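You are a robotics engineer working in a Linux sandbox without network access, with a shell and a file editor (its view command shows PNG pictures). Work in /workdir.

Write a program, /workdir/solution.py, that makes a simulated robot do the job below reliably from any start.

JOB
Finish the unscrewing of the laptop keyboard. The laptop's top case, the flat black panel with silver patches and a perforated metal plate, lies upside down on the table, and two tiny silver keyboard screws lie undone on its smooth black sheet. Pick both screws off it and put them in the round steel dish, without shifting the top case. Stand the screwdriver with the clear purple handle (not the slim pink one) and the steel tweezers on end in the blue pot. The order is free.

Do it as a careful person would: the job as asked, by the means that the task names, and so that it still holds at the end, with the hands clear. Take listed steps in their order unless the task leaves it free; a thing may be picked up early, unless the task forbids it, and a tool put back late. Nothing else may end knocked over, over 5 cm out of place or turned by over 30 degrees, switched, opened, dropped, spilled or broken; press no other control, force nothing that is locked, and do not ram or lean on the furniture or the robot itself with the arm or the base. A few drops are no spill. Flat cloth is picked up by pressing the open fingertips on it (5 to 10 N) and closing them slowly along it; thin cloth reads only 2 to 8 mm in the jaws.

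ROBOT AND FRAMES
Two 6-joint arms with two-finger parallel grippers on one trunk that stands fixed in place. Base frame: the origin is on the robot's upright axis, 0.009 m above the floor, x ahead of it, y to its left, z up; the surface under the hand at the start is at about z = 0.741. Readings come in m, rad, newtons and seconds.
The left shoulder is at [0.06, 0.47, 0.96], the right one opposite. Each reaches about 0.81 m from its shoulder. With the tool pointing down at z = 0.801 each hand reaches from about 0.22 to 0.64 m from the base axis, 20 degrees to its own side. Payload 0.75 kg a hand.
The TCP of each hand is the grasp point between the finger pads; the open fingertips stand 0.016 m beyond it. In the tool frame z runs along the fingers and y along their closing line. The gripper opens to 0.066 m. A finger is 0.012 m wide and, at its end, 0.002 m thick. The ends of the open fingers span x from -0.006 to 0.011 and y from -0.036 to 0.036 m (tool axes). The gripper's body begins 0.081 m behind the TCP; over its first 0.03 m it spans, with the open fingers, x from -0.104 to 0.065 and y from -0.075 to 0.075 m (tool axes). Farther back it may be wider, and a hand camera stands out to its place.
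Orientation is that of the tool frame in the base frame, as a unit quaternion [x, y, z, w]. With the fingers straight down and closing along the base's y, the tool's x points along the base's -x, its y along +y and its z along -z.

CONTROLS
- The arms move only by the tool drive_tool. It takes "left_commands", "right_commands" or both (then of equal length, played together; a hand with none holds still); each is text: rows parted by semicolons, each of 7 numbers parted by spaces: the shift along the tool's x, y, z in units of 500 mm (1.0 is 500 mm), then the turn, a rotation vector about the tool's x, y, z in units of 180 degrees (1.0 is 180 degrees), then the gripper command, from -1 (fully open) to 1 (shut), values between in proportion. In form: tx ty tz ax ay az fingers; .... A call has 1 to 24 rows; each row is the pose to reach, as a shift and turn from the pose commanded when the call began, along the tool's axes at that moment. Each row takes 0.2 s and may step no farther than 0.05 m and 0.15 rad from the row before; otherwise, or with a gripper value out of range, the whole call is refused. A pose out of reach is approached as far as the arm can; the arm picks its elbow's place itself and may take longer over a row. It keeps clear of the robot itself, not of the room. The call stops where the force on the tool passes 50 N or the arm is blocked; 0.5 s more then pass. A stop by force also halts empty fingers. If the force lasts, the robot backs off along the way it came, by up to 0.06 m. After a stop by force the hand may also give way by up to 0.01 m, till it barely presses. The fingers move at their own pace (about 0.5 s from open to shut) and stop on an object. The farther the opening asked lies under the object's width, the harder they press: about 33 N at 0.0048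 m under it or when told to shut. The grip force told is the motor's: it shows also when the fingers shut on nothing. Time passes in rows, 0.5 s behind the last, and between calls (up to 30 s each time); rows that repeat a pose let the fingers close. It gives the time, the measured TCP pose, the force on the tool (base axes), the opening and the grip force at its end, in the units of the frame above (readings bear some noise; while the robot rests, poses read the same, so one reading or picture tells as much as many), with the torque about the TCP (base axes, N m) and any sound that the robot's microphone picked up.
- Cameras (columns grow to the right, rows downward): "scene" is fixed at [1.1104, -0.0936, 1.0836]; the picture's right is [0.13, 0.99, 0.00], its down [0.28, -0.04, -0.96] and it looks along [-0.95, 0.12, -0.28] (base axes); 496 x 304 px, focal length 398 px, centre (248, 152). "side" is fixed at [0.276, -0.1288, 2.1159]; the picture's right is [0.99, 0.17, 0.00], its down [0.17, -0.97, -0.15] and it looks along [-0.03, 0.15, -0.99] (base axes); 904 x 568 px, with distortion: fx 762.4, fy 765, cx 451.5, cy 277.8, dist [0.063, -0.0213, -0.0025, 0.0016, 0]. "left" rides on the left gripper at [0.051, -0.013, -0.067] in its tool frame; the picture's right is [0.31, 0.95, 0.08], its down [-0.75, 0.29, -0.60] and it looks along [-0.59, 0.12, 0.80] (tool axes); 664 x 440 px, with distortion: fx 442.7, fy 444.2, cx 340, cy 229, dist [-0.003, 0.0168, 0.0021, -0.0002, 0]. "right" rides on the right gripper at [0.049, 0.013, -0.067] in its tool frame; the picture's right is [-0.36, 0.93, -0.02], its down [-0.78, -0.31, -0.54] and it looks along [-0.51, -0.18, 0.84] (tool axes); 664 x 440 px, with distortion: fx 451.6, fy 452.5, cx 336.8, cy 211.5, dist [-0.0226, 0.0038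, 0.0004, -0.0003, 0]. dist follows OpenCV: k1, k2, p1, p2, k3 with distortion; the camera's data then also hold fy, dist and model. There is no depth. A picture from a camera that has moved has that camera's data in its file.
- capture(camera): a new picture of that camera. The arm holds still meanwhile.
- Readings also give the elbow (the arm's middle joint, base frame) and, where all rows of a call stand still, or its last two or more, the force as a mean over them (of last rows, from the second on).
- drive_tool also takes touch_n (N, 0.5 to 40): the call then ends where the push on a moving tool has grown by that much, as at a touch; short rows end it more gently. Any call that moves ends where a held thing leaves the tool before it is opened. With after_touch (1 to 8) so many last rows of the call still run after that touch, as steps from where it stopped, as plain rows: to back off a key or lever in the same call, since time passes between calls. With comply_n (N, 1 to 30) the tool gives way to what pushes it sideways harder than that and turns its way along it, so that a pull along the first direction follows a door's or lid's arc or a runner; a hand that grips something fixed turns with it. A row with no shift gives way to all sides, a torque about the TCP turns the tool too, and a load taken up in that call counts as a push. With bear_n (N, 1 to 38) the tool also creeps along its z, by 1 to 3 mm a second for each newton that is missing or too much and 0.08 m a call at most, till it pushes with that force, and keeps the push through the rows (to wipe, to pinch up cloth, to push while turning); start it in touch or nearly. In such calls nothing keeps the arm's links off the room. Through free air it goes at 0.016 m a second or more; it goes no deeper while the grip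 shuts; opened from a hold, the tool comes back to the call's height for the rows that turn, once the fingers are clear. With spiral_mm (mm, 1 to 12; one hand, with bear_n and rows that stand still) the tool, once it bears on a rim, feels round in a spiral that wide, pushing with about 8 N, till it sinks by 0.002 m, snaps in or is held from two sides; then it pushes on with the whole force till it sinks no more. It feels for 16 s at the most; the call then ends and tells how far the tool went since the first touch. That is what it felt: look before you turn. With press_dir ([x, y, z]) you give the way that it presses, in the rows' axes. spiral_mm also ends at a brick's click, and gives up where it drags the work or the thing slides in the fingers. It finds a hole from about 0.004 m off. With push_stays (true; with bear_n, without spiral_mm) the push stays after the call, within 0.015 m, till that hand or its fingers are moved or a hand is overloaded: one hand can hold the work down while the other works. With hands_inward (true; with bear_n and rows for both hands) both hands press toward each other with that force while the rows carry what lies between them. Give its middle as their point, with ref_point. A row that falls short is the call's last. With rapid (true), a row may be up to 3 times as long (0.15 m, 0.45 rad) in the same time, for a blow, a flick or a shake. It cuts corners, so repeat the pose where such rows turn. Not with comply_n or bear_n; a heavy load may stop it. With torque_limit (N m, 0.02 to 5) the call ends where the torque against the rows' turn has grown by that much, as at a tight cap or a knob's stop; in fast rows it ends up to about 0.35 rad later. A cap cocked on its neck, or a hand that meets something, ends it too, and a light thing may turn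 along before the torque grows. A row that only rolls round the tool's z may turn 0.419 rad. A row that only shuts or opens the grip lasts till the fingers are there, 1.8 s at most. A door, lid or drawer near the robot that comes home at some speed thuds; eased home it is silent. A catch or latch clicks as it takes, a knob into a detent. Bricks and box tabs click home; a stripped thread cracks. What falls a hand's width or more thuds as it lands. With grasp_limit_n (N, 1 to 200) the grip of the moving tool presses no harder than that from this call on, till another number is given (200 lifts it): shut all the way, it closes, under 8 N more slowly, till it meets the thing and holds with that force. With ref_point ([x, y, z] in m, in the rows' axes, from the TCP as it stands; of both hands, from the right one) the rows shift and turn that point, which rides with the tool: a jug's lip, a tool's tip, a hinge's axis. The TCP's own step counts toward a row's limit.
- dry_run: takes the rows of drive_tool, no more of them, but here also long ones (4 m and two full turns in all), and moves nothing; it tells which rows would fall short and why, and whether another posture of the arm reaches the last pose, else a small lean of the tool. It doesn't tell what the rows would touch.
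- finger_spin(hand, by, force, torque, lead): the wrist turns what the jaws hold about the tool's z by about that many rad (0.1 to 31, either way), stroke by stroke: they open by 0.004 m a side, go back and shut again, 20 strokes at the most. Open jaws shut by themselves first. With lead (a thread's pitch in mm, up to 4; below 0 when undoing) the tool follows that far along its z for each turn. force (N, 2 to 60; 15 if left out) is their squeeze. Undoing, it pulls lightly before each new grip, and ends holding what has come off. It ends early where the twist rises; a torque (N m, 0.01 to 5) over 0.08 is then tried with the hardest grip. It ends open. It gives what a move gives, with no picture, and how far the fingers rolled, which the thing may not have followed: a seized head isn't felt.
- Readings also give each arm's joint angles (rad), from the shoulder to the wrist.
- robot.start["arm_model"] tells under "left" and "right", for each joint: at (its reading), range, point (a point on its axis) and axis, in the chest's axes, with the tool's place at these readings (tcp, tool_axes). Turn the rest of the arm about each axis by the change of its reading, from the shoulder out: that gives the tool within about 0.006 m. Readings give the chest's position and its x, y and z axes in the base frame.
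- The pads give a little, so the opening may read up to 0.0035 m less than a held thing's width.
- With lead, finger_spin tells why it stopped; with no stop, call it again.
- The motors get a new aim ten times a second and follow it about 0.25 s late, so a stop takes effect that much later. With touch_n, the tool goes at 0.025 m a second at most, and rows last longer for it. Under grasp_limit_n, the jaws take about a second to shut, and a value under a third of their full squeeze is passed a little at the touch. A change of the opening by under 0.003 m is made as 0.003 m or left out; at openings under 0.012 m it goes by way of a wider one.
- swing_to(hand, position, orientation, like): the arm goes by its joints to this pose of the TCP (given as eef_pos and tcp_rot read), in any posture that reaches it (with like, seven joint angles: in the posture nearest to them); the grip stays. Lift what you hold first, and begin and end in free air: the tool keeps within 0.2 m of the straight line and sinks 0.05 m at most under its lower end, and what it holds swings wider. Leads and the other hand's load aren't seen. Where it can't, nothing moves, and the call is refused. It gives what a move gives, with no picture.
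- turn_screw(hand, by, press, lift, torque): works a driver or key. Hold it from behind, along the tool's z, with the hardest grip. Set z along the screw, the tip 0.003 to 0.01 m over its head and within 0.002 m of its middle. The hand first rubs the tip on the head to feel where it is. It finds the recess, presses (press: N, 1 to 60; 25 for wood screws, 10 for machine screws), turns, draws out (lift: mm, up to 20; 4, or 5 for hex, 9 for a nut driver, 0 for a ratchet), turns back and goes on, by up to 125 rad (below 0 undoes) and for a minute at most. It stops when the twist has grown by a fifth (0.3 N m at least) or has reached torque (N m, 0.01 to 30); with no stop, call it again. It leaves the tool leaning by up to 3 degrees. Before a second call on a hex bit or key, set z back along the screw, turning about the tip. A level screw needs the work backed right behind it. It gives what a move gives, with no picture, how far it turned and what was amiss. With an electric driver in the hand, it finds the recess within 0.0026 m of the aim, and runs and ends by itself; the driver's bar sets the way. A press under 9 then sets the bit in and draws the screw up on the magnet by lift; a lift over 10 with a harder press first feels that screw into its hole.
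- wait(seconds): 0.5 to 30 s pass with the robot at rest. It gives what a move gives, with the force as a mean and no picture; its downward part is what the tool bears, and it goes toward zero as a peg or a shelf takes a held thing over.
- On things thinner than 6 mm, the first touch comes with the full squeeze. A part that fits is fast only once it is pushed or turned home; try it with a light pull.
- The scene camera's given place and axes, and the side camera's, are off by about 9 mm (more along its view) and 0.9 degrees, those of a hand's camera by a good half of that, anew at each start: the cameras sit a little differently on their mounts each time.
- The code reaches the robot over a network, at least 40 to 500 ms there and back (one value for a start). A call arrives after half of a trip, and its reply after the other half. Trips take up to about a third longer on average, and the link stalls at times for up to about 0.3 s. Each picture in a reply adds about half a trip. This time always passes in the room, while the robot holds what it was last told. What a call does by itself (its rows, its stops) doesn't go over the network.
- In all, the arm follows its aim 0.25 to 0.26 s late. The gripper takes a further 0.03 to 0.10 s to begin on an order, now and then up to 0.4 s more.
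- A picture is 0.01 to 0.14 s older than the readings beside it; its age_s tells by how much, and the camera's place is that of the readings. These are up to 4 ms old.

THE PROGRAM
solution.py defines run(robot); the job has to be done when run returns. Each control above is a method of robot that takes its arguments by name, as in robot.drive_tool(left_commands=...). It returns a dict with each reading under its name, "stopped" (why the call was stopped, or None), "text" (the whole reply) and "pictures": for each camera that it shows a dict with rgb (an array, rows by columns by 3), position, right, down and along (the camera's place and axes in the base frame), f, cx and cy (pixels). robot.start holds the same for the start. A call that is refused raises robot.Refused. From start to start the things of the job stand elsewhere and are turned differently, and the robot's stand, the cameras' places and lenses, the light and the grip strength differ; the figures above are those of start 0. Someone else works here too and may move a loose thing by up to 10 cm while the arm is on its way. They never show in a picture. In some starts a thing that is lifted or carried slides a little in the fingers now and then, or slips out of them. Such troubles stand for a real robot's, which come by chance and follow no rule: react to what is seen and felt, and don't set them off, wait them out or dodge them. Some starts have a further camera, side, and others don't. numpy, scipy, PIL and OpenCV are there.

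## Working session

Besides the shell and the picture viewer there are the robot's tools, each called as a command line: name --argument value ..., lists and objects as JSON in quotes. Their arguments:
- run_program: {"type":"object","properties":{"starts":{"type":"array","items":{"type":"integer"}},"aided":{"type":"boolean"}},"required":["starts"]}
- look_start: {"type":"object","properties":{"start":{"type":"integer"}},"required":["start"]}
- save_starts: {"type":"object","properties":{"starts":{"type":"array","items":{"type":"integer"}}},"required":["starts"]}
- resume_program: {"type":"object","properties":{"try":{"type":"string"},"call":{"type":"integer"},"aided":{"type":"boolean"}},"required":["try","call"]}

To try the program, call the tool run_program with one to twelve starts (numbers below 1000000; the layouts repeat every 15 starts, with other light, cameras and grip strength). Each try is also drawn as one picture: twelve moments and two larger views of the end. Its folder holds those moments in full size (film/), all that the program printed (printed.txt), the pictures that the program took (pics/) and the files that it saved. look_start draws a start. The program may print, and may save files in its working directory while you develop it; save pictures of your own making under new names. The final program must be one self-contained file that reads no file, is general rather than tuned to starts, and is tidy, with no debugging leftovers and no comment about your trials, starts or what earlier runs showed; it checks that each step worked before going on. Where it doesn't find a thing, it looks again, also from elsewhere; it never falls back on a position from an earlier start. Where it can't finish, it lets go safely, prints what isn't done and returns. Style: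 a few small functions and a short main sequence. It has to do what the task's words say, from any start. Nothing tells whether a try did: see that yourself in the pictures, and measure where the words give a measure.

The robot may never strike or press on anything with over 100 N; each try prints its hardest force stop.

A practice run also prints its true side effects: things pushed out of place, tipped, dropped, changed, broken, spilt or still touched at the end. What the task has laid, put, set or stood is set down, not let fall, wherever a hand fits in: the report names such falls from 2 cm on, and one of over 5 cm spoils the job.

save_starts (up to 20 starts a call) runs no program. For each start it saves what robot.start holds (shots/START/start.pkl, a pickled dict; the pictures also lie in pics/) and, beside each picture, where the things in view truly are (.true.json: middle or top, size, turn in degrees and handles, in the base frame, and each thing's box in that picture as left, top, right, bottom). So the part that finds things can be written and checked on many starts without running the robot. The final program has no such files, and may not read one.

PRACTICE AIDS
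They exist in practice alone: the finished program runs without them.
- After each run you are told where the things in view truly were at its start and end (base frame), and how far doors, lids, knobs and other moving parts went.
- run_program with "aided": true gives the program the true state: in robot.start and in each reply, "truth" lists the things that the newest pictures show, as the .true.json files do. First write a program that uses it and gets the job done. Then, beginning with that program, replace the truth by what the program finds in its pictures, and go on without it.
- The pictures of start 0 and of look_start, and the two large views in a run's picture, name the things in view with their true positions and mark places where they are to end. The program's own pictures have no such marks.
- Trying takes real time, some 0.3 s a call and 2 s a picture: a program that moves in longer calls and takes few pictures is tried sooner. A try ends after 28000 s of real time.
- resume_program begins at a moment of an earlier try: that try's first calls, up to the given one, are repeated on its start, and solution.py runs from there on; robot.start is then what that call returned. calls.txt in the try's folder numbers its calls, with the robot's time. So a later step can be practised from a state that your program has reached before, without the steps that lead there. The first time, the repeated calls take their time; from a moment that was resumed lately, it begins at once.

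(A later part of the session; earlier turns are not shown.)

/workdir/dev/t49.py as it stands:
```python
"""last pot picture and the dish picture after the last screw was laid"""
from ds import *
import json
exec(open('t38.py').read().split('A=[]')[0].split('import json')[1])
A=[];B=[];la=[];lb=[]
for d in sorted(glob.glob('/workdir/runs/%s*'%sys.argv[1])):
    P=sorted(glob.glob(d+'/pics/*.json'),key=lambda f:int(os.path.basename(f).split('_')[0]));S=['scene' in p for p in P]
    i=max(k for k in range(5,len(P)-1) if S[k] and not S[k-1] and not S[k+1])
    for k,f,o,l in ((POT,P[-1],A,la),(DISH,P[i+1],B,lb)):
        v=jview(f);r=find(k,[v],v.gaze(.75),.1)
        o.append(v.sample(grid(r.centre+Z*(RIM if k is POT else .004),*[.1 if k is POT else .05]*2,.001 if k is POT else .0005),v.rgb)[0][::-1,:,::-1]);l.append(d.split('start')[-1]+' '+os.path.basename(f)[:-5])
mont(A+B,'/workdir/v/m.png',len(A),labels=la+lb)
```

```bash
cd /workdir && python3 - <<'E'
import glob,os
d='runs/040_start225/'
C=[l.split() for l in open(d+'calls.txt')]
P=sorted(os.path.basename(f)[:-4] for f in glob.glob(d+'pics/*.png') if '000_' not in f)
K=[i for i,c in enumerate(C) if c[3]=='capture']
print(len(P),len(K))
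for name in ('166_scene','235_scene'):
    k=P.index(name)
    print(name,' | '.join('%s %s %.1f'%(c[0],c[3][:5],float(c[1])-float(b[1])) for b,c in zip(C[K[k]-6:],C[K[k]-5:K[k+1]+1])))
E
sed -n 1,60p dev/wrap.py
```

```text
59 59
166_scene 138 swing 1.6 | 139 swing 1.6 | 140 wait 1.4 | 141 drive 2.0 | 142 drive 0.8 | 143 captu 0.1 | 144 drive 1.9 | 145 drive 0.9 | 146 drive 0.8 | 147 drive 0.8 | 148 drive 0.9 | 149 drive 0.9 | 150 drive 0.8 | 151 drive 0.9 | 152 drive 0.8 | 153 drive 0.8 | 154 drive 0.8 | 155 drive 0.9 | 156 drive 0.9 | 157 drive 2.0 | 158 drive 2.1 | 159 drive 2.2 | 160 swing 1.9 | 161 wait 1.3 | 162 captu 0.1
235_scene 201 swing 1.5 | 202 wait 1.3 | 203 drive 2.0 | 204 drive 0.8 | 205 drive 0.8 | 206 captu 0.2 | 207 drive 1.9 | 208 drive 0.8 | 209 drive 0.8 | 210 drive 1.0 | 211 drive 0.8 | 212 drive 0.9 | 213 drive 0.8 | 214 drive 0.8 | 215 drive 0.9 | 216 drive 0.9 | 217 drive 0.8 | 218 drive 0.9 | 219 drive 0.8 | 220 drive 2.0 | 221 drive 2.1 | 222 drive 2.2 | 223 swing 2.1 | 224 wait 1.4 | 225 captu 0.1


# ---- development wrapper ----
import pickle as _pickle, traceback as _tb, time as _time
np.set_printoptions(precision=4, suppress=True, linewidth=170)
def trace(*a): print('%.0f/%d' % (REC.t, len(REC.log) - 1), *[np.round(x, 2 if np.max(np.abs(x), initial=0) < 20 else 1) if isinstance(x, (np.ndarray, float, np.floating)) else x for x in a])
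def truly(kind):
    if kind == 'screw': return ' '.join('<%d %d %.1f t%s>' % (*np.multiply(t['centre'], 1000), t.get('tilt')) for t in REC.screws)
    t = REC.T.get({'top case': 'laptop top case', 'dish': 'steel screw dish', 'pot': 'blue tool pot', 'screwdriver': 'clear purple screwdriver', 'tweezers': 'steel tweezers'}[kind.name])
    return '<%d %d %d y%s t%s z%s>' % (*np.round(np.multiply(t['centre'], 1000)), t.get('yaw'), t.get('tilt'), t.get('foot_top_z')) if t else ''
def _light(x):
    if isinstance(x, View): return ('View', REC.ids[id(x.rgb)][0], x.arm.name, x.arm.bracket.copy(), {k: v for k, v in x.__dict__.items() if k in ('q', 'width', 'focal', 'middle', 'dist', 'mount', 'mount_axes', 'position', 'axes')})
    if isinstance(x, Kind): return ('Kind', x.name)
    if isinstance(x, (list, tuple)): return [_light(y) for y in x]
    return None if callable(x) else x
def _watch(name):
    f = globals()[name]
    def g(*a, **k):
        r = f(*a, **k); REC.seen.append((name, len(REC.log) - 1, _light(a), _light(r))); return r
    globals()[name] = g
for _n in ('specks', 'find', 'describe'):
    if _n in globals(): _watch(_n)
def note(name, *a): REC.seen.append((name, len(REC.log) - 1, _light(a), None))
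class _Rec:
    def __init__(s, robot):
        s._r = robot; s.start = robot.start; s.Refused = robot.Refused; s.log = []; s.seen = []; s.ids = {}; s.T = {}; s.screws = []; s.t = 0; s.keep('start', {}, robot.start)
    def keep(s, n, kw, r):
        c = dict(r); c['pictures'] = {k: dict(p, rgb=None) for k, p in r.get('pictures', {}).items()}
        for k, p in r.get('pictures', {}).items():
            c['pictures'][k]['png'] = cv2.imencode('.png', p['rgb'])[1].tobytes(); s.ids[id(p['rgb'])] = len(s.log), p['rgb']
        s.log.append((n, kw, c)); s.t = r.get('t', s.t)
        for t in r.get('truth', []): s.T[t['name']] = t
        s.screws = [t for t in r.get('truth', []) if t['name'] == 'keyboard screw'] or s.screws
    def __getattr__(s, n):
        def f(**kw):
            try: r = getattr(s._r, n)(**kw)
            except s.Refused as e:
                print('REFUSED', n, str(e)[:300]); raise
            s.keep(n, kw, r)
            if r.get('stopped'): print('STOPPED', len(s.log) - 1, r['stopped'])
            return r
        return f
_run = run
def run(robot):
    global REC
    REC = _Rec(robot); t0 = _time.time()
    try: _run(REC)
    except Exception: print(_tb.format_exc())
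    finally:
        _pickle.dump(REC.log, open('log.pkl', 'wb')); _pickle.dump(REC.seen, open('seen.pkl', 'wb'))
    trace('real time', _time.time() - t0, 'cpu', _time.process_time())
    print(' \n' * 1500)
```

run_program --starts '[226,227,228,229,230,231,232,233]'

```text
start 226: the program ran to its end; ended at 498 s after 324 calls; force stops 0; side effects: none; picture: runs/041_start226/film.png
truly, at the start (base frame, m): steel screw dish middle [0.272, 0.087, 0.759], turned 16.0 degrees; clear purple screwdriver middle [0.416, 0.321, 0.752], turned -19.0 degrees; blue tool pot middle [0.465, 0.079, 0.79], turned 78.0 degrees; steel tweezers middle [0.617, -0.159, 0.748], turned 14.0 degrees; old laptop keyboard middle [0.342, -0.19, 0.75], turned -90.0 degrees; touchpad ribbon fold middle [0.403, -0.121, 0.758], turned to -0.0 degrees (shut 0.0, open 80.0); laptop top case middle [0.349, -0.189, 0.751], turned -90.0 degrees; keyboard ribbon fold middle [0.423, -0.178, 0.763], turned to -1.6 degrees (shut 0.0, open 80.0); touchpad ribbon end middle [0.416, -0.103, 0.762], turned to -0.0 degrees (shut 0.0, open 80.0); silver foil tape middle [0.374, -0.211, 0.753], turned to -0.0 degrees (shut 0.0, open 150.0); keyboard ribbon end middle [0.438, -0.175, 0.769], turned to -0.0 degrees (shut 0.0, open 80.0); keyboard ribbon root middle [0.412, -0.18, 0.759], turned to -1.8 degrees (shut 0.0, open 80.0); touchpad ribbon root middle [0.413, -0.147, 0.755], turned to -0.5 degrees (shut 0.0, open 80.0); right laptop speaker middle [0.57, 0.239, 0.754], turned -121.0 degrees; tweezer leaf middle [0.612, -0.16, 0.752], turned to -0.0 degrees (shut 0.0, open 3.0); hard drive middle [0.612, 0.184, 0.754], turned -121.0 degrees
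truly, at the end (base frame, m): steel screw dish middle [0.272, 0.084, 0.759], turned 16.0 degrees; clear purple screwdriver middle [0.469, 0.071, 0.805], turned 96.0 degrees; blue tool pot middle [0.465, 0.079, 0.79], turned 78.0 degrees; steel tweezers middle [0.469, 0.083, 0.802], turned -123.0 degrees
truly, parts that move: touchpad ribbon fold turns from 0 (shut) to 80 (open) degrees: -0 at the start, -0.4 to -0 on the way, -0.4 at the end; keyboard ribbon fold turns from 0 (shut) to 80 (open) degrees: -1.6 at the start, -2.3 to -1.6 on the way, -2.3 at the end; touchpad ribbon end turns from 0 (shut) to 80 (open) degrees: -0 at the start, -0.1 to -0 on the way, -0.1 at the end; silver foil tape turns from 0 (shut) to 150 (open) degrees: -0 at the start, -0 to -0 on the way, -0 at the end; keyboard ribbon end turns from 0 (shut) to 80 (open) degrees: -0 at the start, -0.2 to -0 on the way, -0.2 at the end; keyboard ribbon root turns from 0 (shut) to 80 (open) degrees: -1.8 at the start, -2.4 to -1.8 on the way, -2.4 at the end; touchpad ribbon root turns from 0 (shut) to 80 (open) degrees: -0.5 at the start, -1 to -0.5 on the way, -1 at the end; tweezer leaf turns from 0 (shut) to 3 (open) degrees: -0 at the start, -0 to -0 on the way, -0 at the end
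Done.

start 227: the program ran to its end; ended at 488 s after 362 calls; force stops 1, the hardest at 61 N; side effects: none; picture: runs/041_start227/film.png
truly, at the start (base frame, m): steel screw dish middle [0.364, 0.03, 0.755], turned -113.0 degrees; clear purple screwdriver middle [0.387, 0.295, 0.749], turned 56.0 degrees; blue tool pot middle [0.428, 0.16, 0.786], turned 129.0 degrees; steel tweezers middle [0.523, -0.023, 0.744], turned -5.0 degrees; touchpad ribbon end middle [0.408, -0.135, 0.759], turned to -0.0 degrees (shut 0.0, open 80.0); touchpad ribbon fold middle [0.394, -0.152, 0.754], turned to -0.0 degrees (shut 0.0, open 80.0); touchpad ribbon root middle [0.402, -0.179, 0.752], turned to -0.5 degrees (shut 0.0, open 80.0); old laptop keyboard middle [0.329, -0.218, 0.747], turned -93.0 degrees; keyboard ribbon fold middle [0.411, -0.211, 0.76], turned to -1.6 degrees (shut 0.0, open 80.0); keyboard ribbon end middle [0.426, -0.209, 0.765], turned to -0.0 degrees (shut 0.0, open 80.0); keyboard ribbon root middle [0.4, -0.212, 0.755], turned to -1.8 degrees (shut 0.0, open 80.0); laptop top case middle [0.336, -0.218, 0.748], turned -93.0 degrees; silver foil tape middle [0.361, -0.241, 0.75], turned to -0.0 degrees (shut 0.0, open 150.0); tweezer leaf middle [0.518, -0.022, 0.749], turned to -0.0 degrees (shut 0.0, open 3.0); right laptop speaker middle [0.6, 0.194, 0.75], turned -143.0 degrees; hard drive middle [0.619, 0.126, 0.75], turned -143.0 degrees
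truly, at the end (base frame, m): keyboard screw middle [0.363, 0.044, 0.749], turned 166.0 degrees; steel screw dish middle [0.364, 0.03, 0.755], turned -113.0 degrees; keyboard screw middle [0.363, 0.019, 0.749], turned 92.0 degrees; clear purple screwdriver middle [0.421, 0.157, 0.801], turned -16.0 degrees; blue tool pot middle [0.43, 0.159, 0.786], turned 129.0 degrees; steel tweezers middle [0.426, 0.167, 0.797], turned -116.0 degrees
truly, parts that move: touchpad ribbon end turns from 0 (shut) to 80 (open) degrees: -0 at the start, -0 to -0 on the way, -0 at the end; touchpad ribbon fold turns from 0 (shut) to 80 (open) degrees: -0 at the start, -0.3 to -0 on the way, -0.3 at the end; touchpad ribbon root turns from 0 (shut) to 80 (open) degrees: -0.5 at the start, -0.8 to -0.5 on the way, -0.8 at the end; keyboard ribbon fold turns from 0 (shut) to 80 (open) degrees: -1.6 at the start, -2 to -1.6 on the way, -2 at the end; keyboard ribbon end turns from 0 (shut) to 80 (open) degrees: -0 at the start, -0.1 to -0 on the way, -0.1 at the end; keyboard ribbon root turns from 0 (shut) to 80 (open) degrees: -1.8 at the start, -2.2 to -1.8 on the way, -2.2 at the end; silver foil tape turns from 0 (shut) to 150 (open) degrees: -0 at the start, -0 to -0 on the way, -0 at the end; tweezer leaf turns from 0 (shut) to 3 (open) degrees: -0 at the start, -0 to 0.1 on the way, -0 at the end
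screwdriver into the pot: stopped in row 1 (left hand): the force on the tool passed its limit at 61 N (the readings are from after the stop); the commanded pose is now the measured one
Done.

start 228: the program ran to its end; ended at 419 s after 308 calls; force stops 0; side effects: none; picture: runs/041_start228/film.png
truly, at the start (base frame, m): steel screw dish middle [0.26, -0.882, 0.771], turned -68.0 degrees; clear purple screwdriver middle [0.393, -0.709, 0.765], turned 106.0 degrees; blue tool pot middle [0.426, -0.911, 0.802], turned 160.0 degrees; steel tweezers middle [0.196, -1.054, 0.76], turned -41.0 degrees; keyboard ribbon end middle [0.031, -0.896, 0.781], turned to -0.0 degrees (shut 0.0, open 80.0); touchpad ribbon end middle [0.101, -0.867, 0.775], turned to -0.0 degrees (shut 0.0, open 80.0); touchpad ribbon fold middle [0.082, -0.856, 0.77], turned to -0.0 degrees (shut 0.0, open 80.0); keyboard ribbon fold middle [0.027, -0.882, 0.776], turned to -1.6 degrees (shut 0.0, open 80.0); touchpad ribbon root middle [0.057, -0.868, 0.768], turned to -0.5 degrees (shut 0.0, open 80.0); keyboard ribbon root middle [0.025, -0.871, 0.771], turned to -1.8 degrees (shut 0.0, open 80.0); laptop top case middle [0.009, -0.809, 0.764], turned -174.0 degrees; silver foil tape middle [-0.011, -0.837, 0.766], turned to -0.0 degrees (shut 0.0, open 150.0); old laptop keyboard middle [0.007, -0.803, 0.763], turned -174.0 degrees; tweezer leaf middle [0.192, -1.051, 0.765], turned to -0.0 degrees (shut 0.0, open 3.0); yellow-capped precision screwdriver middle [0.146, -1.149, 0.765], turned -70.0 degrees; screwdriver bit middle [0.124, -1.16, 0.761], turned -41.0 degrees
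truly, at the end (base frame, m): steel screw dish middle [0.26, -0.884, 0.771], turned -68.0 degrees; clear purple screwdriver middle [0.435, -0.914, 0.817], turned 124.0 degrees; blue tool pot middle [0.426, -0.911, 0.802], turned 160.0 degrees; steel tweezers middle [0.425, -0.918, 0.813], turned 125.0 degrees
truly, parts that move: keyboard ribbon end turns from 0 (shut) to 80 (open) degrees: -0 at the start, -0.2 to -0 on the way, -0.2 at the end; touchpad ribbon end turns from 0 (shut) to 80 (open) degrees: -0 at the start, -0 to -0 on the way, -0 at the end; touchpad ribbon fold turns from 0 (shut) to 80 (open) degrees: -0 at the start, -0.4 to -0 on the way, -0.4 at the end; keyboard ribbon fold turns from 0 (shut) to 80 (open) degrees: -1.6 at the start, -2.2 to -1.6 on the way, -2.2 at the end; touchpad ribbon root turns from 0 (shut) to 80 (open) degrees: -0.5 at the start, -0.9 to -0.5 on the way, -0.9 at the end; keyboard ribbon root turns from 0 (shut) to 80 (open) degrees: -1.8 at the start, -2.3 to -1.8 on the way, -2.3 at the end; silver foil tape turns from 0 (shut) to 150 (open) degrees: -0 at the start, -0 to -0 on the way, -0 at the end; tweezer leaf turns from 0 (shut) to 3 (open) degrees: -0 at the start, -0 to 0.8 on the way, -0 at the end
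Done.

start 229: the program ran to its end; ended at 505 s after 352 calls; force stops 0; side effects: none; picture: runs/041_start229/film.png
truly, at the start (base frame, m): steel screw dish middle [0.266, 0.066, 0.766], turned 175.0 degrees; clear purple screwdriver middle [0.374, 0.363, 0.76], turned 61.0 degrees; blue tool pot middle [0.48, 0.212, 0.797], turned -105.0 degrees; steel tweezers middle [0.523, -0.124, 0.755], turned 26.0 degrees; touchpad ribbon end middle [0.389, -0.079, 0.77], turned to -0.0 degrees (shut 0.0, open 80.0); touchpad ribbon fold middle [0.376, -0.097, 0.765], turned to -0.0 degrees (shut 0.0, open 80.0); keyboard ribbon end middle [0.412, -0.151, 0.776], turned to -0.0 degrees (shut 0.0, open 80.0); keyboard ribbon fold middle [0.397, -0.154, 0.771], turned to -1.6 degrees (shut 0.0, open 80.0); touchpad ribbon root middle [0.387, -0.123, 0.763], turned to -0.5 degrees (shut 0.0, open 80.0); keyboard ribbon root middle [0.387, -0.156, 0.766], turned to -1.8 degrees (shut 0.0, open 80.0); laptop top case middle [0.324, -0.166, 0.759], turned -89.0 degrees; silver foil tape middle [0.349, -0.188, 0.761], turned to -0.0 degrees (shut 0.0, open 150.0); old laptop keyboard middle [0.316, -0.167, 0.758], turned -89.0 degrees; tweezer leaf middle [0.518, -0.126, 0.76], turned to -0.0 degrees (shut 0.0, open 3.0); left laptop speaker middle [0.571, 0.256, 0.761], turned -71.0 degrees; right laptop speaker middle [0.603, 0.141, 0.761], turned -71.0 degrees
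truly, at the end (base frame, m): steel screw dish middle [0.266, 0.067, 0.766], turned 175.0 degrees; clear purple screwdriver middle [0.478, 0.22, 0.812], turned -56.0 degrees; blue tool pot middle [0.48, 0.212, 0.797], turned -105.0 degrees; steel tweezers middle [0.467, 0.193, 0.82], turned 60.0 degrees; tweezer leaf middle [0.465, 0.187, 0.824], turned to -0.0 degrees (shut 0.0, open 3.0)
truly, parts that move: touchpad ribbon end turns from 0 (shut) to 80 (open) degrees: -0 at the start, -0.1 to -0 on the way, -0.1 at the end; touchpad ribbon fold turns from 0 (shut) to 80 (open) degrees: -0 at the start, -0.4 to -0 on the way, -0.4 at the end; keyboard ribbon end turns from 0 (shut) to 80 (open) degrees: -0 at the start, -0.2 to -0 on the way, -0.2 at the end; keyboard ribbon fold turns from 0 (shut) to 80 (open) degrees: -1.6 at the start, -2.2 to -1.6 on the way, -2.2 at the end; touchpad ribbon root turns from 0 (shut) to 80 (open) degrees: -0.5 at the start, -0.9 to -0.5 on the way, -0.9 at the end; keyboard ribbon root turns from 0 (shut) to 80 (open) degrees: -1.8 at the start, -2.3 to -1.8 on the way, -2.3 at the end; silver foil tape turns from 0 (shut) to 150 (open) degrees: -0 at the start, -0 to -0 on the way, -0 at the end; tweezer leaf turns from 0 (shut) to 3 (open) degrees: -0 at the start, -0 to 0.7 on the way, -0 at the end
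Done.

start 230: the program ran to its end; ended at 526 s after 388 calls; force stops 0; side effects: none; picture: runs/041_start230/film.png
truly, at the start (base frame, m): keyboard screw middle [0.278, -0.03, 0.752], turned 73.0 degrees; steel screw dish middle [0.269, 0.144, 0.756], turned 170.0 degrees; keyboard screw middle [0.273, -0.09, 0.752], turned -75.0 degrees; clear purple screwdriver middle [0.287, 0.361, 0.75], turned 59.0 degrees; blue tool pot middle [0.466, 0.137, 0.787], turned 172.0 degrees; steel tweezers middle [0.536, 0.001, 0.745], turned 25.0 degrees; right laptop speaker middle [0.554, 0.283, 0.751], turned -97.0 degrees; old laptop keyboard middle [0.343, -0.117, 0.748], turned -85.0 degrees; touchpad ribbon fold middle [0.397, -0.043, 0.755], turned to -0.0 degrees (shut 0.0, open 80.0); touchpad ribbon end middle [0.409, -0.024, 0.76], turned to -0.0 degrees (shut 0.0, open 80.0); laptop top case middle [0.35, -0.116, 0.749], turned -85.0 degrees; silver foil tape middle [0.377, -0.136, 0.751], turned to -0.0 degrees (shut 0.0, open 150.0); keyboard ribbon fold middle [0.422, -0.098, 0.761], turned to -1.6 degrees (shut 0.0, open 80.0); touchpad ribbon root middle [0.41, -0.069, 0.753], turned to -0.5 degrees (shut 0.0, open 80.0); keyboard ribbon root middle [0.412, -0.101, 0.756], turned to -1.8 degrees (shut 0.0, open 80.0); keyboard ribbon end middle [0.437, -0.095, 0.766], turned to -0.0 degrees (shut 0.0, open 80.0)
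truly, at the end (base frame, m): keyboard screw middle [0.27, 0.152, 0.75], turned 75.0 degrees; steel screw dish middle [0.269, 0.138, 0.756], turned 170.0 degrees; keyboard screw middle [0.271, 0.127, 0.75], turned -127.0 degrees; clear purple screwdriver middle [0.476, 0.138, 0.802], turned 150.0 degrees; blue tool pot middle [0.466, 0.137, 0.787], turned 172.0 degrees; steel tweezers middle [0.464, 0.131, 0.798], turned 59.0 degrees
truly, parts that move: touchpad ribbon fold turns from 0 (shut) to 80 (open) degrees: -0 at the start, -0.4 to -0 on the way, -0.4 at the end; touchpad ribbon end turns from 0 (shut) to 80 (open) degrees: -0 at the start, -0.1 to -0 on the way, -0.1 at the end; silver foil tape turns from 0 (shut) to 150 (open) degrees: -0 at the start, -0 to -0 on the way, -0 at the end; keyboard ribbon fold turns from 0 (shut) to 80 (open) degrees: -1.6 at the start, -2.2 to -1.6 on the way, -2.2 at the end; touchpad ribbon root turns from 0 (shut) to 80 (open) degrees: -0.5 at the start, -0.9 to -0.5 on the way, -0.9 at the end; keyboard ribbon root turns from 0 (shut) to 80 (open) degrees: -1.8 at the start, -2.4 to -1.8 on the way, -2.4 at the end; keyboard ribbon end turns from 0 (shut) to 80 (open) degrees: -0 at the start, -0.2 to -0 on the way, -0.2 at the end; laptop screen lid turns from 0 (shut) to 130 (open) degrees: 94.2 at the start, 94.2 to 94.2 on the way, 94.2 at the end
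tweezers into the pot: stopped (right hand): the held thing left the tool; the commanded pose is now the measured one
tweezers into the pot: the tool has been moved
Done.

start 231: the program ran to its end; ended at 449 s after 309 calls; force stops 0; side effects: none; picture: runs/041_start231/film.png
truly, at the start (base frame, m): steel screw dish middle [0.469, -0.595, 0.769], turned -99.0 degrees; clear purple screwdriver middle [0.726, -0.58, 0.763], turned -21.0 degrees; blue tool pot middle [0.511, -0.768, 0.801], turned 94.0 degrees; steel tweezers middle [0.356, -0.941, 0.759], turned -108.0 degrees
truly, at the end (base frame, m): steel screw dish middle [0.469, -0.596, 0.769], turned -99.0 degrees; clear purple screwdriver middle [0.506, -0.759, 0.816], turned -27.0 degrees; blue tool pot middle [0.511, -0.767, 0.801], turned 94.0 degrees; steel tweezers middle [0.519, -0.774, 0.812], turned 145.0 degrees
truly, parts that move: touchpad ribbon fold turns from 0 (shut) to 80 (open) degrees: -0 at the start, -0.3 to -0 on the way, -0.3 at the end; silver foil tape turns from 0 (shut) to 150 (open) degrees: -0 at the start, -0 to -0 on the way, -0 at the end; touchpad ribbon root turns from 0 (shut) to 80 (open) degrees: -0.5 at the start, -0.9 to -0.5 on the way, -0.9 at the end; keyboard ribbon root turns from 0 (shut) to 80 (open) degrees: -1.8 at the start, -2.3 to -1.8 on the way, -2.3 at the end; keyboard ribbon fold turns from 0 (shut) to 80 (open) degrees: -1.6 at the start, -2.1 to -1.6 on the way, -2.1 at the end; keyboard ribbon end turns from 0 (shut) to 80 (open) degrees: -0 at the start, -0.2 to -0 on the way, -0.2 at the end; tweezer leaf turns from 0 (shut) to 3 (open) degrees: -0 at the start, -0 to 0.5 on the way, -0 at the end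; touchpad ribbon end turns from 0 (shut) to 80 (open) degrees: -0 at the start, -0 to -0 on the way, -0 at the end
Done.

start 232: the program ran to its end; ended at 598 s after 352 calls; force stops 0; side effects: none; picture: runs/041_start232/film.png
truly, at the start (base frame, m): steel screw dish middle [0.266, 0.159, 0.753], turned -142.0 degrees; clear purple screwdriver middle [0.321, 0.322, 0.747], turned -30.0 degrees; blue tool pot middle [0.453, 0.174, 0.784], turned -37.0 degrees; steel tweezers middle [0.548, 0.019, 0.742], turned 77.0 degrees; touchpad ribbon end middle [0.404, -0.038, 0.756], turned to -0.0 degrees (shut 0.0, open 80.0); touchpad ribbon fold middle [0.392, -0.056, 0.752], turned to -0.0 degrees (shut 0.0, open 80.0); keyboard ribbon end middle [0.43, -0.109, 0.763], turned to -0.0 degrees (shut 0.0, open 80.0); touchpad ribbon root middle [0.404, -0.082, 0.75], turned to -0.5 degrees (shut 0.0, open 80.0); keyboard ribbon fold middle [0.416, -0.112, 0.758], turned to -1.6 degrees (shut 0.0, open 80.0); keyboard ribbon root middle [0.405, -0.115, 0.753], turned to -1.8 degrees (shut 0.0, open 80.0); laptop top case middle [0.343, -0.128, 0.746], turned -87.0 degrees; old laptop keyboard middle [0.336, -0.129, 0.745], turned -87.0 degrees; silver foil tape middle [0.369, -0.148, 0.748], turned to -0.0 degrees (shut 0.0, open 150.0); right laptop speaker middle [0.535, 0.326, 0.748], turned -127.0 degrees; tweezer leaf middle [0.547, 0.014, 0.747], turned to -0.0 degrees (shut 0.0, open 3.0); hard drive middle [0.572, 0.267, 0.748], turned -127.0 degrees
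truly, at the end (base frame, m): keyboard screw middle [0.264, 0.165, 0.747], turned 126.0 degrees; steel screw dish middle [0.266, 0.153, 0.753], turned -139.0 degrees; clear purple screwdriver middle [0.456, 0.173, 0.799], turned 135.0 degrees; blue tool pot middle [0.448, 0.177, 0.784], turned -37.0 degrees; steel tweezers middle [0.447, 0.17, 0.798], turned 46.0 degrees
truly, parts that move: touchpad ribbon end turns from 0 (shut) to 80 (open) degrees: -0 at the start, -0.1 to -0 on the way, -0.1 at the end; touchpad ribbon fold turns from 0 (shut) to 80 (open) degrees: -0 at the start, -0.5 to -0 on the way, -0.5 at the end; keyboard ribbon end turns from 0 (shut) to 80 (open) degrees: -0 at the start, -0.1 to -0 on the way, -0.1 at the end; touchpad ribbon root turns from 0 (shut) to 80 (open) degrees: -0.5 at the start, -1 to -0.5 on the way, -1 at the end; keyboard ribbon fold turns from 0 (shut) to 80 (open) degrees: -1.6 at the start, -2.4 to -1.6 on the way, -2.4 at the end; keyboard ribbon root turns from 0 (shut) to 80 (open) degrees: -1.8 at the start, -2.5 to -1.8 on the way, -2.5 at the end; silver foil tape turns from 0 (shut) to 150 (open) degrees: -0 at the start, -0 to -0 on the way, -0 at the end; tweezer leaf turns from 0 (shut) to 3 (open) degrees: -0 at the start, -0 to -0 on the way, -0 at the end
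Done.

start 233: the program ran to its end; ended at 470 s after 333 calls; force stops 0; side effects: none; picture: runs/041_start233/film.png
truly, at the start (base frame, m): steel screw dish middle [0.265, 0.019, 0.752], turned -94.0 degrees; clear purple screwdriver middle [0.426, 0.147, 0.746], turned -50.0 degrees; blue tool pot middle [0.442, 0.026, 0.783], turned 88.0 degrees; steel tweezers middle [0.475, -0.157, 0.741], turned -81.0 degrees; right laptop speaker middle [0.585, 0.056, 0.747], turned -95.0 degrees; keyboard ribbon end middle [0.384, -0.253, 0.762], turned to -0.0 degrees (shut 0.0, open 80.0); touchpad ribbon end middle [0.375, -0.178, 0.756], turned to -0.0 degrees (shut 0.0, open 80.0); touchpad ribbon fold middle [0.359, -0.193, 0.751], turned to -0.0 degrees (shut 0.0, open 80.0); keyboard ribbon fold middle [0.369, -0.253, 0.757], turned to -1.6 degrees (shut 0.0, open 80.0); keyboard ribbon root middle [0.358, -0.253, 0.752], turned to -1.8 degrees (shut 0.0, open 80.0); touchpad ribbon root middle [0.364, -0.221, 0.749], turned to -0.5 degrees (shut 0.0, open 80.0); old laptop keyboard middle [0.287, -0.251, 0.744], turned -100.0 degrees; laptop top case middle [0.294, -0.251, 0.745], turned -100.0 degrees; silver foil tape middle [0.315, -0.277, 0.747], turned to -0.0 degrees (shut 0.0, open 150.0); tweezer leaf middle [0.475, -0.152, 0.746], turned to -0.0 degrees (shut 0.0, open 3.0); left laptop speaker middle [0.603, 0.175, 0.747], turned -95.0 degrees
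truly, at the end (base frame, m): steel screw dish middle [0.265, 0.02, 0.752], turned -94.0 degrees; clear purple screwdriver middle [0.446, 0.016, 0.798], turned 150.0 degrees; blue tool pot middle [0.442, 0.026, 0.783], turned 88.0 degrees; steel tweezers middle [0.448, 0.028, 0.794], turned -137.0 degrees; keyboard ribbon end middle [0.384, -0.254, 0.762], turned to -0.2 degrees (shut 0.0, open 80.0); silver foil tape middle [0.315, -0.277, 0.747], turned to -0.0 degrees (shut 0.0, open 150.0); keyboard ribbon fold middle [0.369, -0.254, 0.757], turned to -2.2 degrees (shut 0.0, open 80.0); keyboard ribbon root middle [0.358, -0.253, 0.752], turned to -2.4 degrees (shut 0.0, open 80.0)
truly, parts that move: keyboard ribbon end turns from 0 (shut) to 80 (open) degrees: -0 at the start, -0.2 to -0 on the way, -0.2 at the end; touchpad ribbon end turns from 0 (shut) to 80 (open) degrees: -0 at the start, -0.1 to -0 on the way, -0.1 at the end; touchpad ribbon fold turns from 0 (shut) to 80 (open) degrees: -0 at the start, -0.4 to -0 on the way, -0.4 at the end; keyboard ribbon fold turns from 0 (shut) to 80 (open) degrees: -1.6 at the start, -2.2 to -1.6 on the way, -2.2 at the end; keyboard ribbon root turns from 0 (shut) to 80 (open) degrees: -1.8 at the start, -2.4 to -1.8 on the way, -2.4 at the end; touchpad ribbon root turns from 0 (shut) to 80 (open) degrees: -0.5 at the start, -0.9 to -0.5 on the way, -0.9 at the end; silver foil tape turns from 0 (shut) to 150 (open) degrees: -0 at the start, -0 to -0 on the way, -0 at the end; tweezer leaf turns from 0 (shut) to 3 (open) degrees: -0 at the start, -0 to 1.5 on the way, -0 at the end
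Done.
```

```bash
cd /workdir && cd dev && python3 t49.py 041 && cd .. && python3 - <<'E'
import glob,os
for s in (227,230):
    d='runs/041_start%d/'%s
    C=[l.split() for l in open(d+'calls.txt')]
    P=sorted(os.path.basename(f)[:-4] for f in glob.glob(d+'pics/*.png') if '000_' not in f)
    K=[i for i,c in enumerate(C) if c[3]=='capture']
    N=dict(zip(K,P))
    print(s,' | '.join('%s %s %s%s'%(c[0],c[1],N.get(i,c[3][:2]),' '.join(['']+c[4:])[:60]) for i,c in enumerate(C) if i>(265 if s==227 else 220) and i<345))
E
ls runs/041_start227/film
```

```text
227 267 352.0 wa | 268 352.1 301_left | 269 354.6 sw | 270 355.5 sw | 271 356.8 wa | 272 356.8 305_left | 273 365.5 dr | 274 367.2 sw | 275 368.6 sw | 276 369.6 sw | 277 370.9 wa | 278 373.2 dr | 279 374.0 dr | 280 374.7 dr | 281 374.8 315_left | 282 375.6 dr | 283 376.4 dr | 284 377.1 dr | 285 377.9 dr | 286 378.6 dr | 287 379.4 dr | 288 380.1 dr | 289 380.9 dr | 290 381.6 dr | 291 382.4 dr | 292 383.1 dr | 293 383.9 dr | 294 384.6 dr | 295 385.4 dr | 296 386.1 dr | 297 386.9 dr | 298 387.6 dr | 299 388.4 dr | 300 390.5 dr | 301 392.3 dr | 302 394.2 dr | 303 402.4 dr | 304 404.0 sw | 305 405.4 sw | 306 406.7 wa | 307 406.8 343_left | 308 409.2 sw | 309 410.4 wa | 310 410.5 346_left | 311 420.0 dr | 312 421.7 sw | 313 422.8 sw | 314 424.0 wa | 315 426.4 dr | 316 427.1 dr | 317 427.9 dr | 318 427.9 354_left | 319 428.8 dr | 320 429.5 dr | 321 430.2 dr | 322 431.0 dr | 323 431.8 dr | 324 432.5 dr | 325 433.3 dr | 326 434.0 dr | 327 434.8 dr | 328 435.5 dr | 329 436.4 dr | 330 437.1 dr | 331 437.9 dr | 332 438.6 dr | 333 439.4 dr | 334 440.1 dr | 335 440.9 dr | 336 444.0 dr | 337 445.9 dr | 338 447.7 sw | 339 449.8 sw | 340 454.4 dr | 341 458.9 dr | 342 459.8 sw | 343 461.0 wa | 344 462.8 dr | 345 462.8 384_scene
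230 222 266.8 dr | 223 267.6 dr | 224 268.4 dr | 225 269.1 dr | 226 269.9 dr | 227 270.7 dr | 228 271.6 dr | 229 274.4 dr | 230 276.4 dr | 231 278.6 dr | 232 279.7 sw | 233 281.5 sw | 234 282.8 wa | 235 282.8 264_right | 236 286.1 sw | 237 287.4 wa | 238 287.5 267_right | 239 289.6 sw | 240 290.9 wa | 241 290.9 270_right | 242 297.3 dr | 243 300.3 sw | 244 303.0 sw | 245 303.9 sw | 246 305.1 wa | 247 307.5 dr | 248 307.6 278_right | 249 308.4 dr | 250 309.3 dr | 251 310.1 dr | 252 310.9 dr | 253 311.6 dr | 254 312.4 dr | 255 313.2 dr | 256 314.1 dr | 257 314.8 dr | 258 315.6 dr | 259 316.4 dr | 260 318.6 dr | 261 320.6 dr | 262 321.5 sw | 263 323.9 dr | 264 325.9 dr | 265 329.6 dr | 266 331.0 sw | 267 332.2 wa | 268 332.3 300_right | 269 334.5 sw | 270 335.8 wa | 271 335.9 303_right | 272 342.8 dr | 273 346.1 sw | 274 347.4 wa | 275 349.8 dr | 276 349.9 309_right | 277 351.9 dr | 278 355.1 dr | 279 357.5 sw | 280 358.8 wa | 281 358.9 314_right | 282 361.0 sw | 283 362.2 wa | 284 362.3 317_right | 285 368.0 dr | 286 370.9 sw | 287 373.5 sw | 288 374.5 sw | 289 375.9 wa | 290 378.2 dr | 291 379.0 dr | 292 379.1 326_right | 293 380.0 dr | 294 380.8 dr | 295 381.5 dr | 296 382.3 dr | 297 383.1 dr | 298 383.9 dr | 299 384.7 dr | 300 385.4 dr | 301 386.2 dr | 302 387.0 dr | 303 387.8 dr | 304 388.6 dr | 305 391.0 dr | 306 393.0 dr | 307 394.2 sw | 308 396.1 sw | 309 400.8 dr | 310 405.4 dr | 311 406.2 sw | 312 407.5 wa | 313 409.7 dr | 314 409.8 350_scene | 315 412.0 dr | 316 412.1 352_scene | 317 415.1 dr | 318 415.2 354_scene | 319 418.1 dr | 320 420.9 dr | 321 423.0 dr | 322 425.8 sw | 323 427.1 wa | 324 427.2 360_right | 325 436.3 sw | 326 437.8 sw | 327 439.1 wa | 328 441.3 sw | 329 442.6 wa | 330 442.6 367_left | 331 445.9 sw | 332 446.8 sw | 333 448.1 wa | 334 448.1 371_left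 | 335 455.7 dr | 336 457.9 sw | 337 459.2 wa | 338 461.6 dr | 339 462.4 dr | 340 463.1 dr | 341 463.9 dr | 342 464.0 380_left | 343 464.9 dr | 344 465.6 dr | 345 466.4 dr
00_0s.png
01_23s.png
02_46s.png
03_74s.png
04_128s.png
05_162s.png
06_193s.png
07_243s.png
08_304s.png
09_365s.png
10_454s.png
11_488s.png
```

View /workdir/v/m.png

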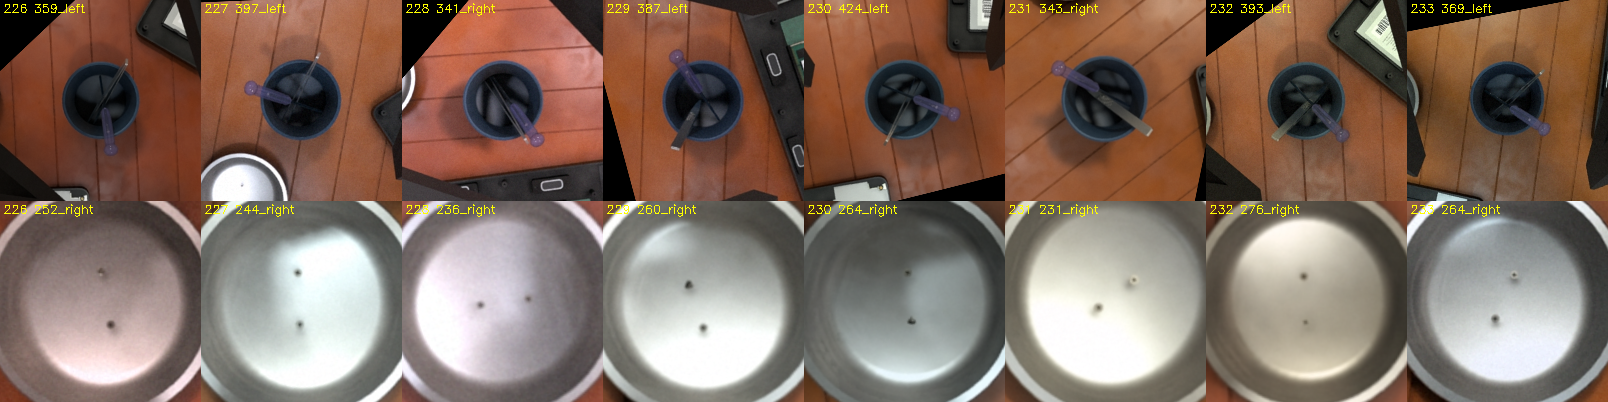

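View /workdir/runs/041_start227/film.png

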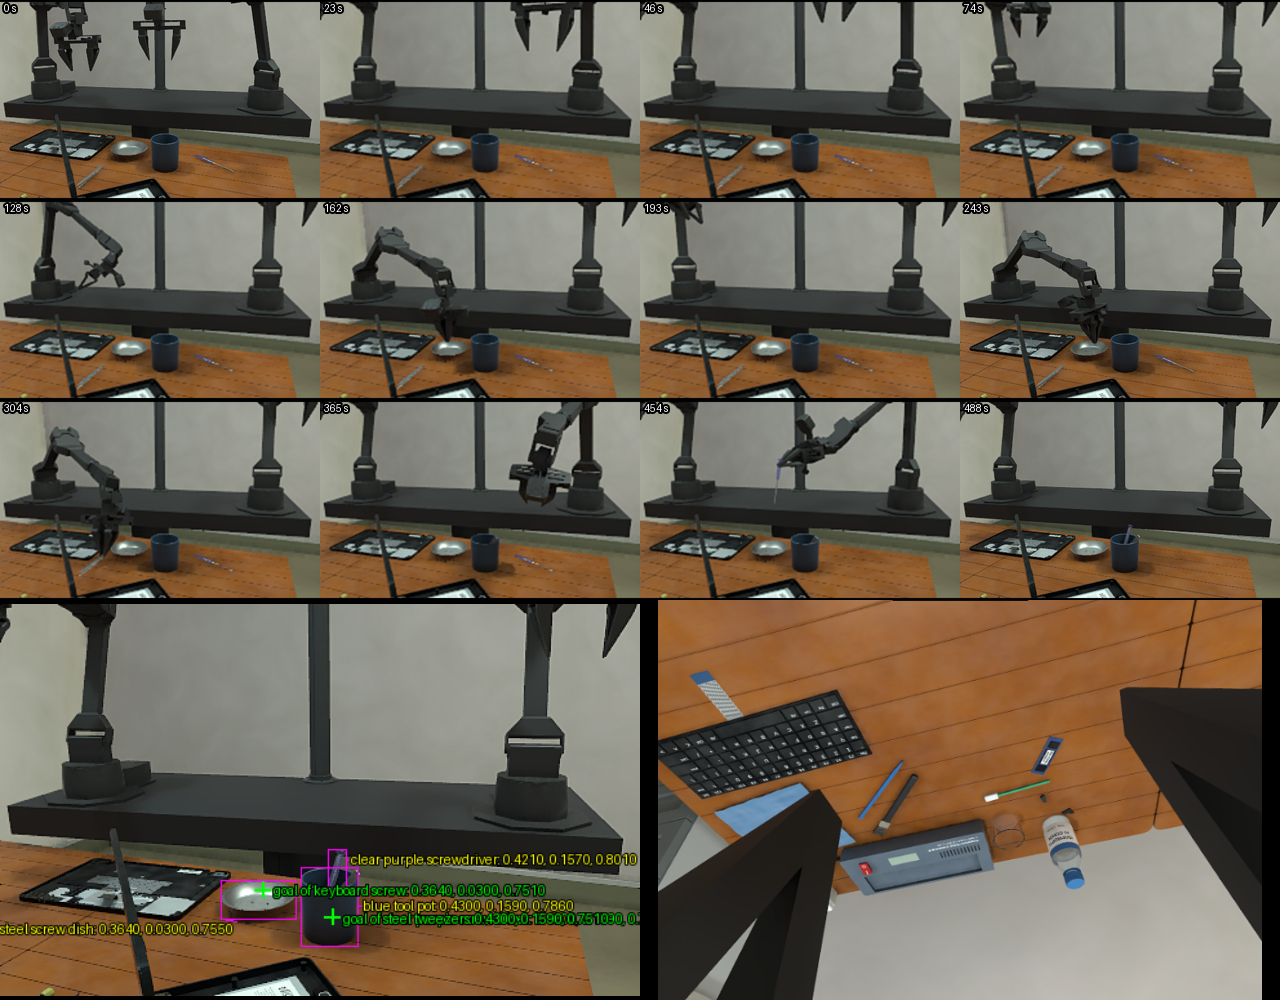

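```bash
cd /workdir && cat > solution.py <<'E'
import numpy as np
def run(robot):
    s = robot.start
    print(s.get("stopped"))
    for k in ("left_eef_pos", "left_tcp_rot", "left_ft_force", "left_ft_torque", "left_width", "left_gripper_force", "left_joint angles"):
        print(k, np.round(s[k], 4).tolist())
    for c in ("left", "scene"):
        r = robot.capture(camera=c)
    print([(t["centre"], t.get("yaw"), t.get("tilt")) for t in r.get("truth", []) if "purple" in t["name"]])
E
python3 - <<'E'
import cv2,numpy as np
d='/workdir/runs/041_start227/pics/';e='/workdir/runs/041_start230/pics/'
a=[cv2.imread(d+n+'.png') for n in ('315_left','354_left')]
cv2.imwrite('/workdir/v/h227.png',np.hstack(a))
b=[cv2.resize(cv2.imread(e+n+'_right.png'),None,fx=.75,fy=.75,interpolation=cv2.INTER_AREA) for n in ('270','278','303','309','317','326')]
for i,n in zip(b,('270','278','303','309','317','326')): cv2.putText(i,n,(5,20),0,.6,(0,255,255),1)
cv2.imwrite('/workdir/v/h230.png',np.vstack([np.hstack(b[0::2]),np.hstack(b[1::2])]))
E
```

```text
(no output)
```

resume_program --try "041_start227" --call 299 --aided true

```text
start 227: the program ran to its end; ended at 389 s after 2 calls; force stops 0; side effects: none; picture: runs/042_start227/film.png
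truly, at the start (base frame, m): steel screw dish middle [0.364, 0.03, 0.755], turned -113.0 degrees; clear purple screwdriver middle [0.387, 0.295, 0.749], turned 56.0 degrees; blue tool pot middle [0.428, 0.16, 0.786], turned 129.0 degrees; steel tweezers middle [0.523, -0.023, 0.744], turned -5.0 degrees; touchpad ribbon end middle [0.408, -0.135, 0.759], turned to -0.0 degrees (shut 0.0, open 80.0); touchpad ribbon fold middle [0.394, -0.152, 0.754], turned to -0.0 degrees (shut 0.0, open 80.0); touchpad ribbon root middle [0.402, -0.179, 0.752], turned to -0.5 degrees (shut 0.0, open 80.0); old laptop keyboard middle [0.329, -0.218, 0.747], turned -93.0 degrees; keyboard ribbon fold middle [0.411, -0.211, 0.76], turned to -1.6 degrees (shut 0.0, open 80.0); keyboard ribbon end middle [0.426, -0.209, 0.765], turned to -0.0 degrees (shut 0.0, open 80.0); keyboard ribbon root middle [0.4, -0.212, 0.755], turned to -1.8 degrees (shut 0.0, open 80.0); laptop top case middle [0.336, -0.218, 0.748], turned -93.0 degrees; silver foil tape middle [0.361, -0.241, 0.75], turned to -0.0 degrees (shut 0.0, open 150.0); tweezer leaf middle [0.518, -0.022, 0.749], turned to -0.0 degrees (shut 0.0, open 3.0); right laptop speaker middle [0.6, 0.194, 0.75], turned -143.0 degrees; hard drive middle [0.619, 0.126, 0.75], turned -143.0 degrees
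truly, at the end (base frame, m): steel screw dish middle [0.364, 0.03, 0.755], turned -113.0 degrees; clear purple screwdriver middle [0.387, 0.295, 0.749], turned 56.0 degrees; blue tool pot middle [0.428, 0.16, 0.786], turned 129.0 degrees; steel tweezers middle [0.432, 0.164, 0.797], turned -122.0 degrees; tweezer leaf middle [0.438, 0.165, 0.801], turned to -0.0 degrees (shut 0.0, open 3.0); right laptop speaker middle [0.6, 0.194, 0.75], turned -143.0 degrees; hard drive middle [0.619, 0.126, 0.75], turned -143.0 degrees; opened laptop middle [0.7, 0.16, 0.751], turned -143.0 degrees; touchpad ribbon end middle [0.408, -0.135, 0.758], turned to -0.0 degrees (shut 0.0, open 80.0); laptop battery middle [0.739, 0.103, 0.752], turned -143.0 degrees; touchpad ribbon fold middle [0.394, -0.152, 0.754], turned to -0.3 degrees (shut 0.0, open 80.0); touchpad ribbon root middle [0.402, -0.179, 0.752], turned to -0.8 degrees (shut 0.0, open 80.0)
truly, parts that move: touchpad ribbon end turns from 0 (shut) to 80 (open) degrees: -0 at the start, -0 to -0 on the way, -0 at the end; touchpad ribbon fold turns from 0 (shut) to 80 (open) degrees: -0 at the start, -0.3 to -0 on the way, -0.3 at the end; touchpad ribbon root turns from 0 (shut) to 80 (open) degrees: -0.5 at the start, -0.8 to -0.5 on the way, -0.8 at the end; keyboard ribbon fold turns from 0 (shut) to 80 (open) degrees: -1.6 at the start, -2 to -1.6 on the way, -2 at the end; keyboard ribbon end turns from 0 (shut) to 80 (open) degrees: -0 at the start, -0.1 to -0 on the way, -0.1 at the end; keyboard ribbon root turns from 0 (shut) to 80 (open) degrees: -1.8 at the start, -2.2 to -1.8 on the way, -2.2 at the end; silver foil tape turns from 0 (shut) to 150 (open) degrees: -0 at the start, -0 to -0 on the way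, -0 at the end; tweezer leaf turns from 0 (shut) to 3 (open) degrees: -0 at the start, -0 to 0.1 on the way, -0 at the end
None
left_eef_pos [0.361, 0.2581, 0.7613]
left_tcp_rot [0.895, 0.445, 0.02, 0.038]
left_ft_force [-4.0, 1.8, 18.9]
left_ft_torque [0.51, 0.67, 0.02]
left_width 0.0392
left_gripper_force 1.6
left_joint angles [0.613, 0.435, 0.0, 2.101, 0.0, 0.522, -1.606]
[([0.387, 0.295, 0.749], 56.0, 2)]
```

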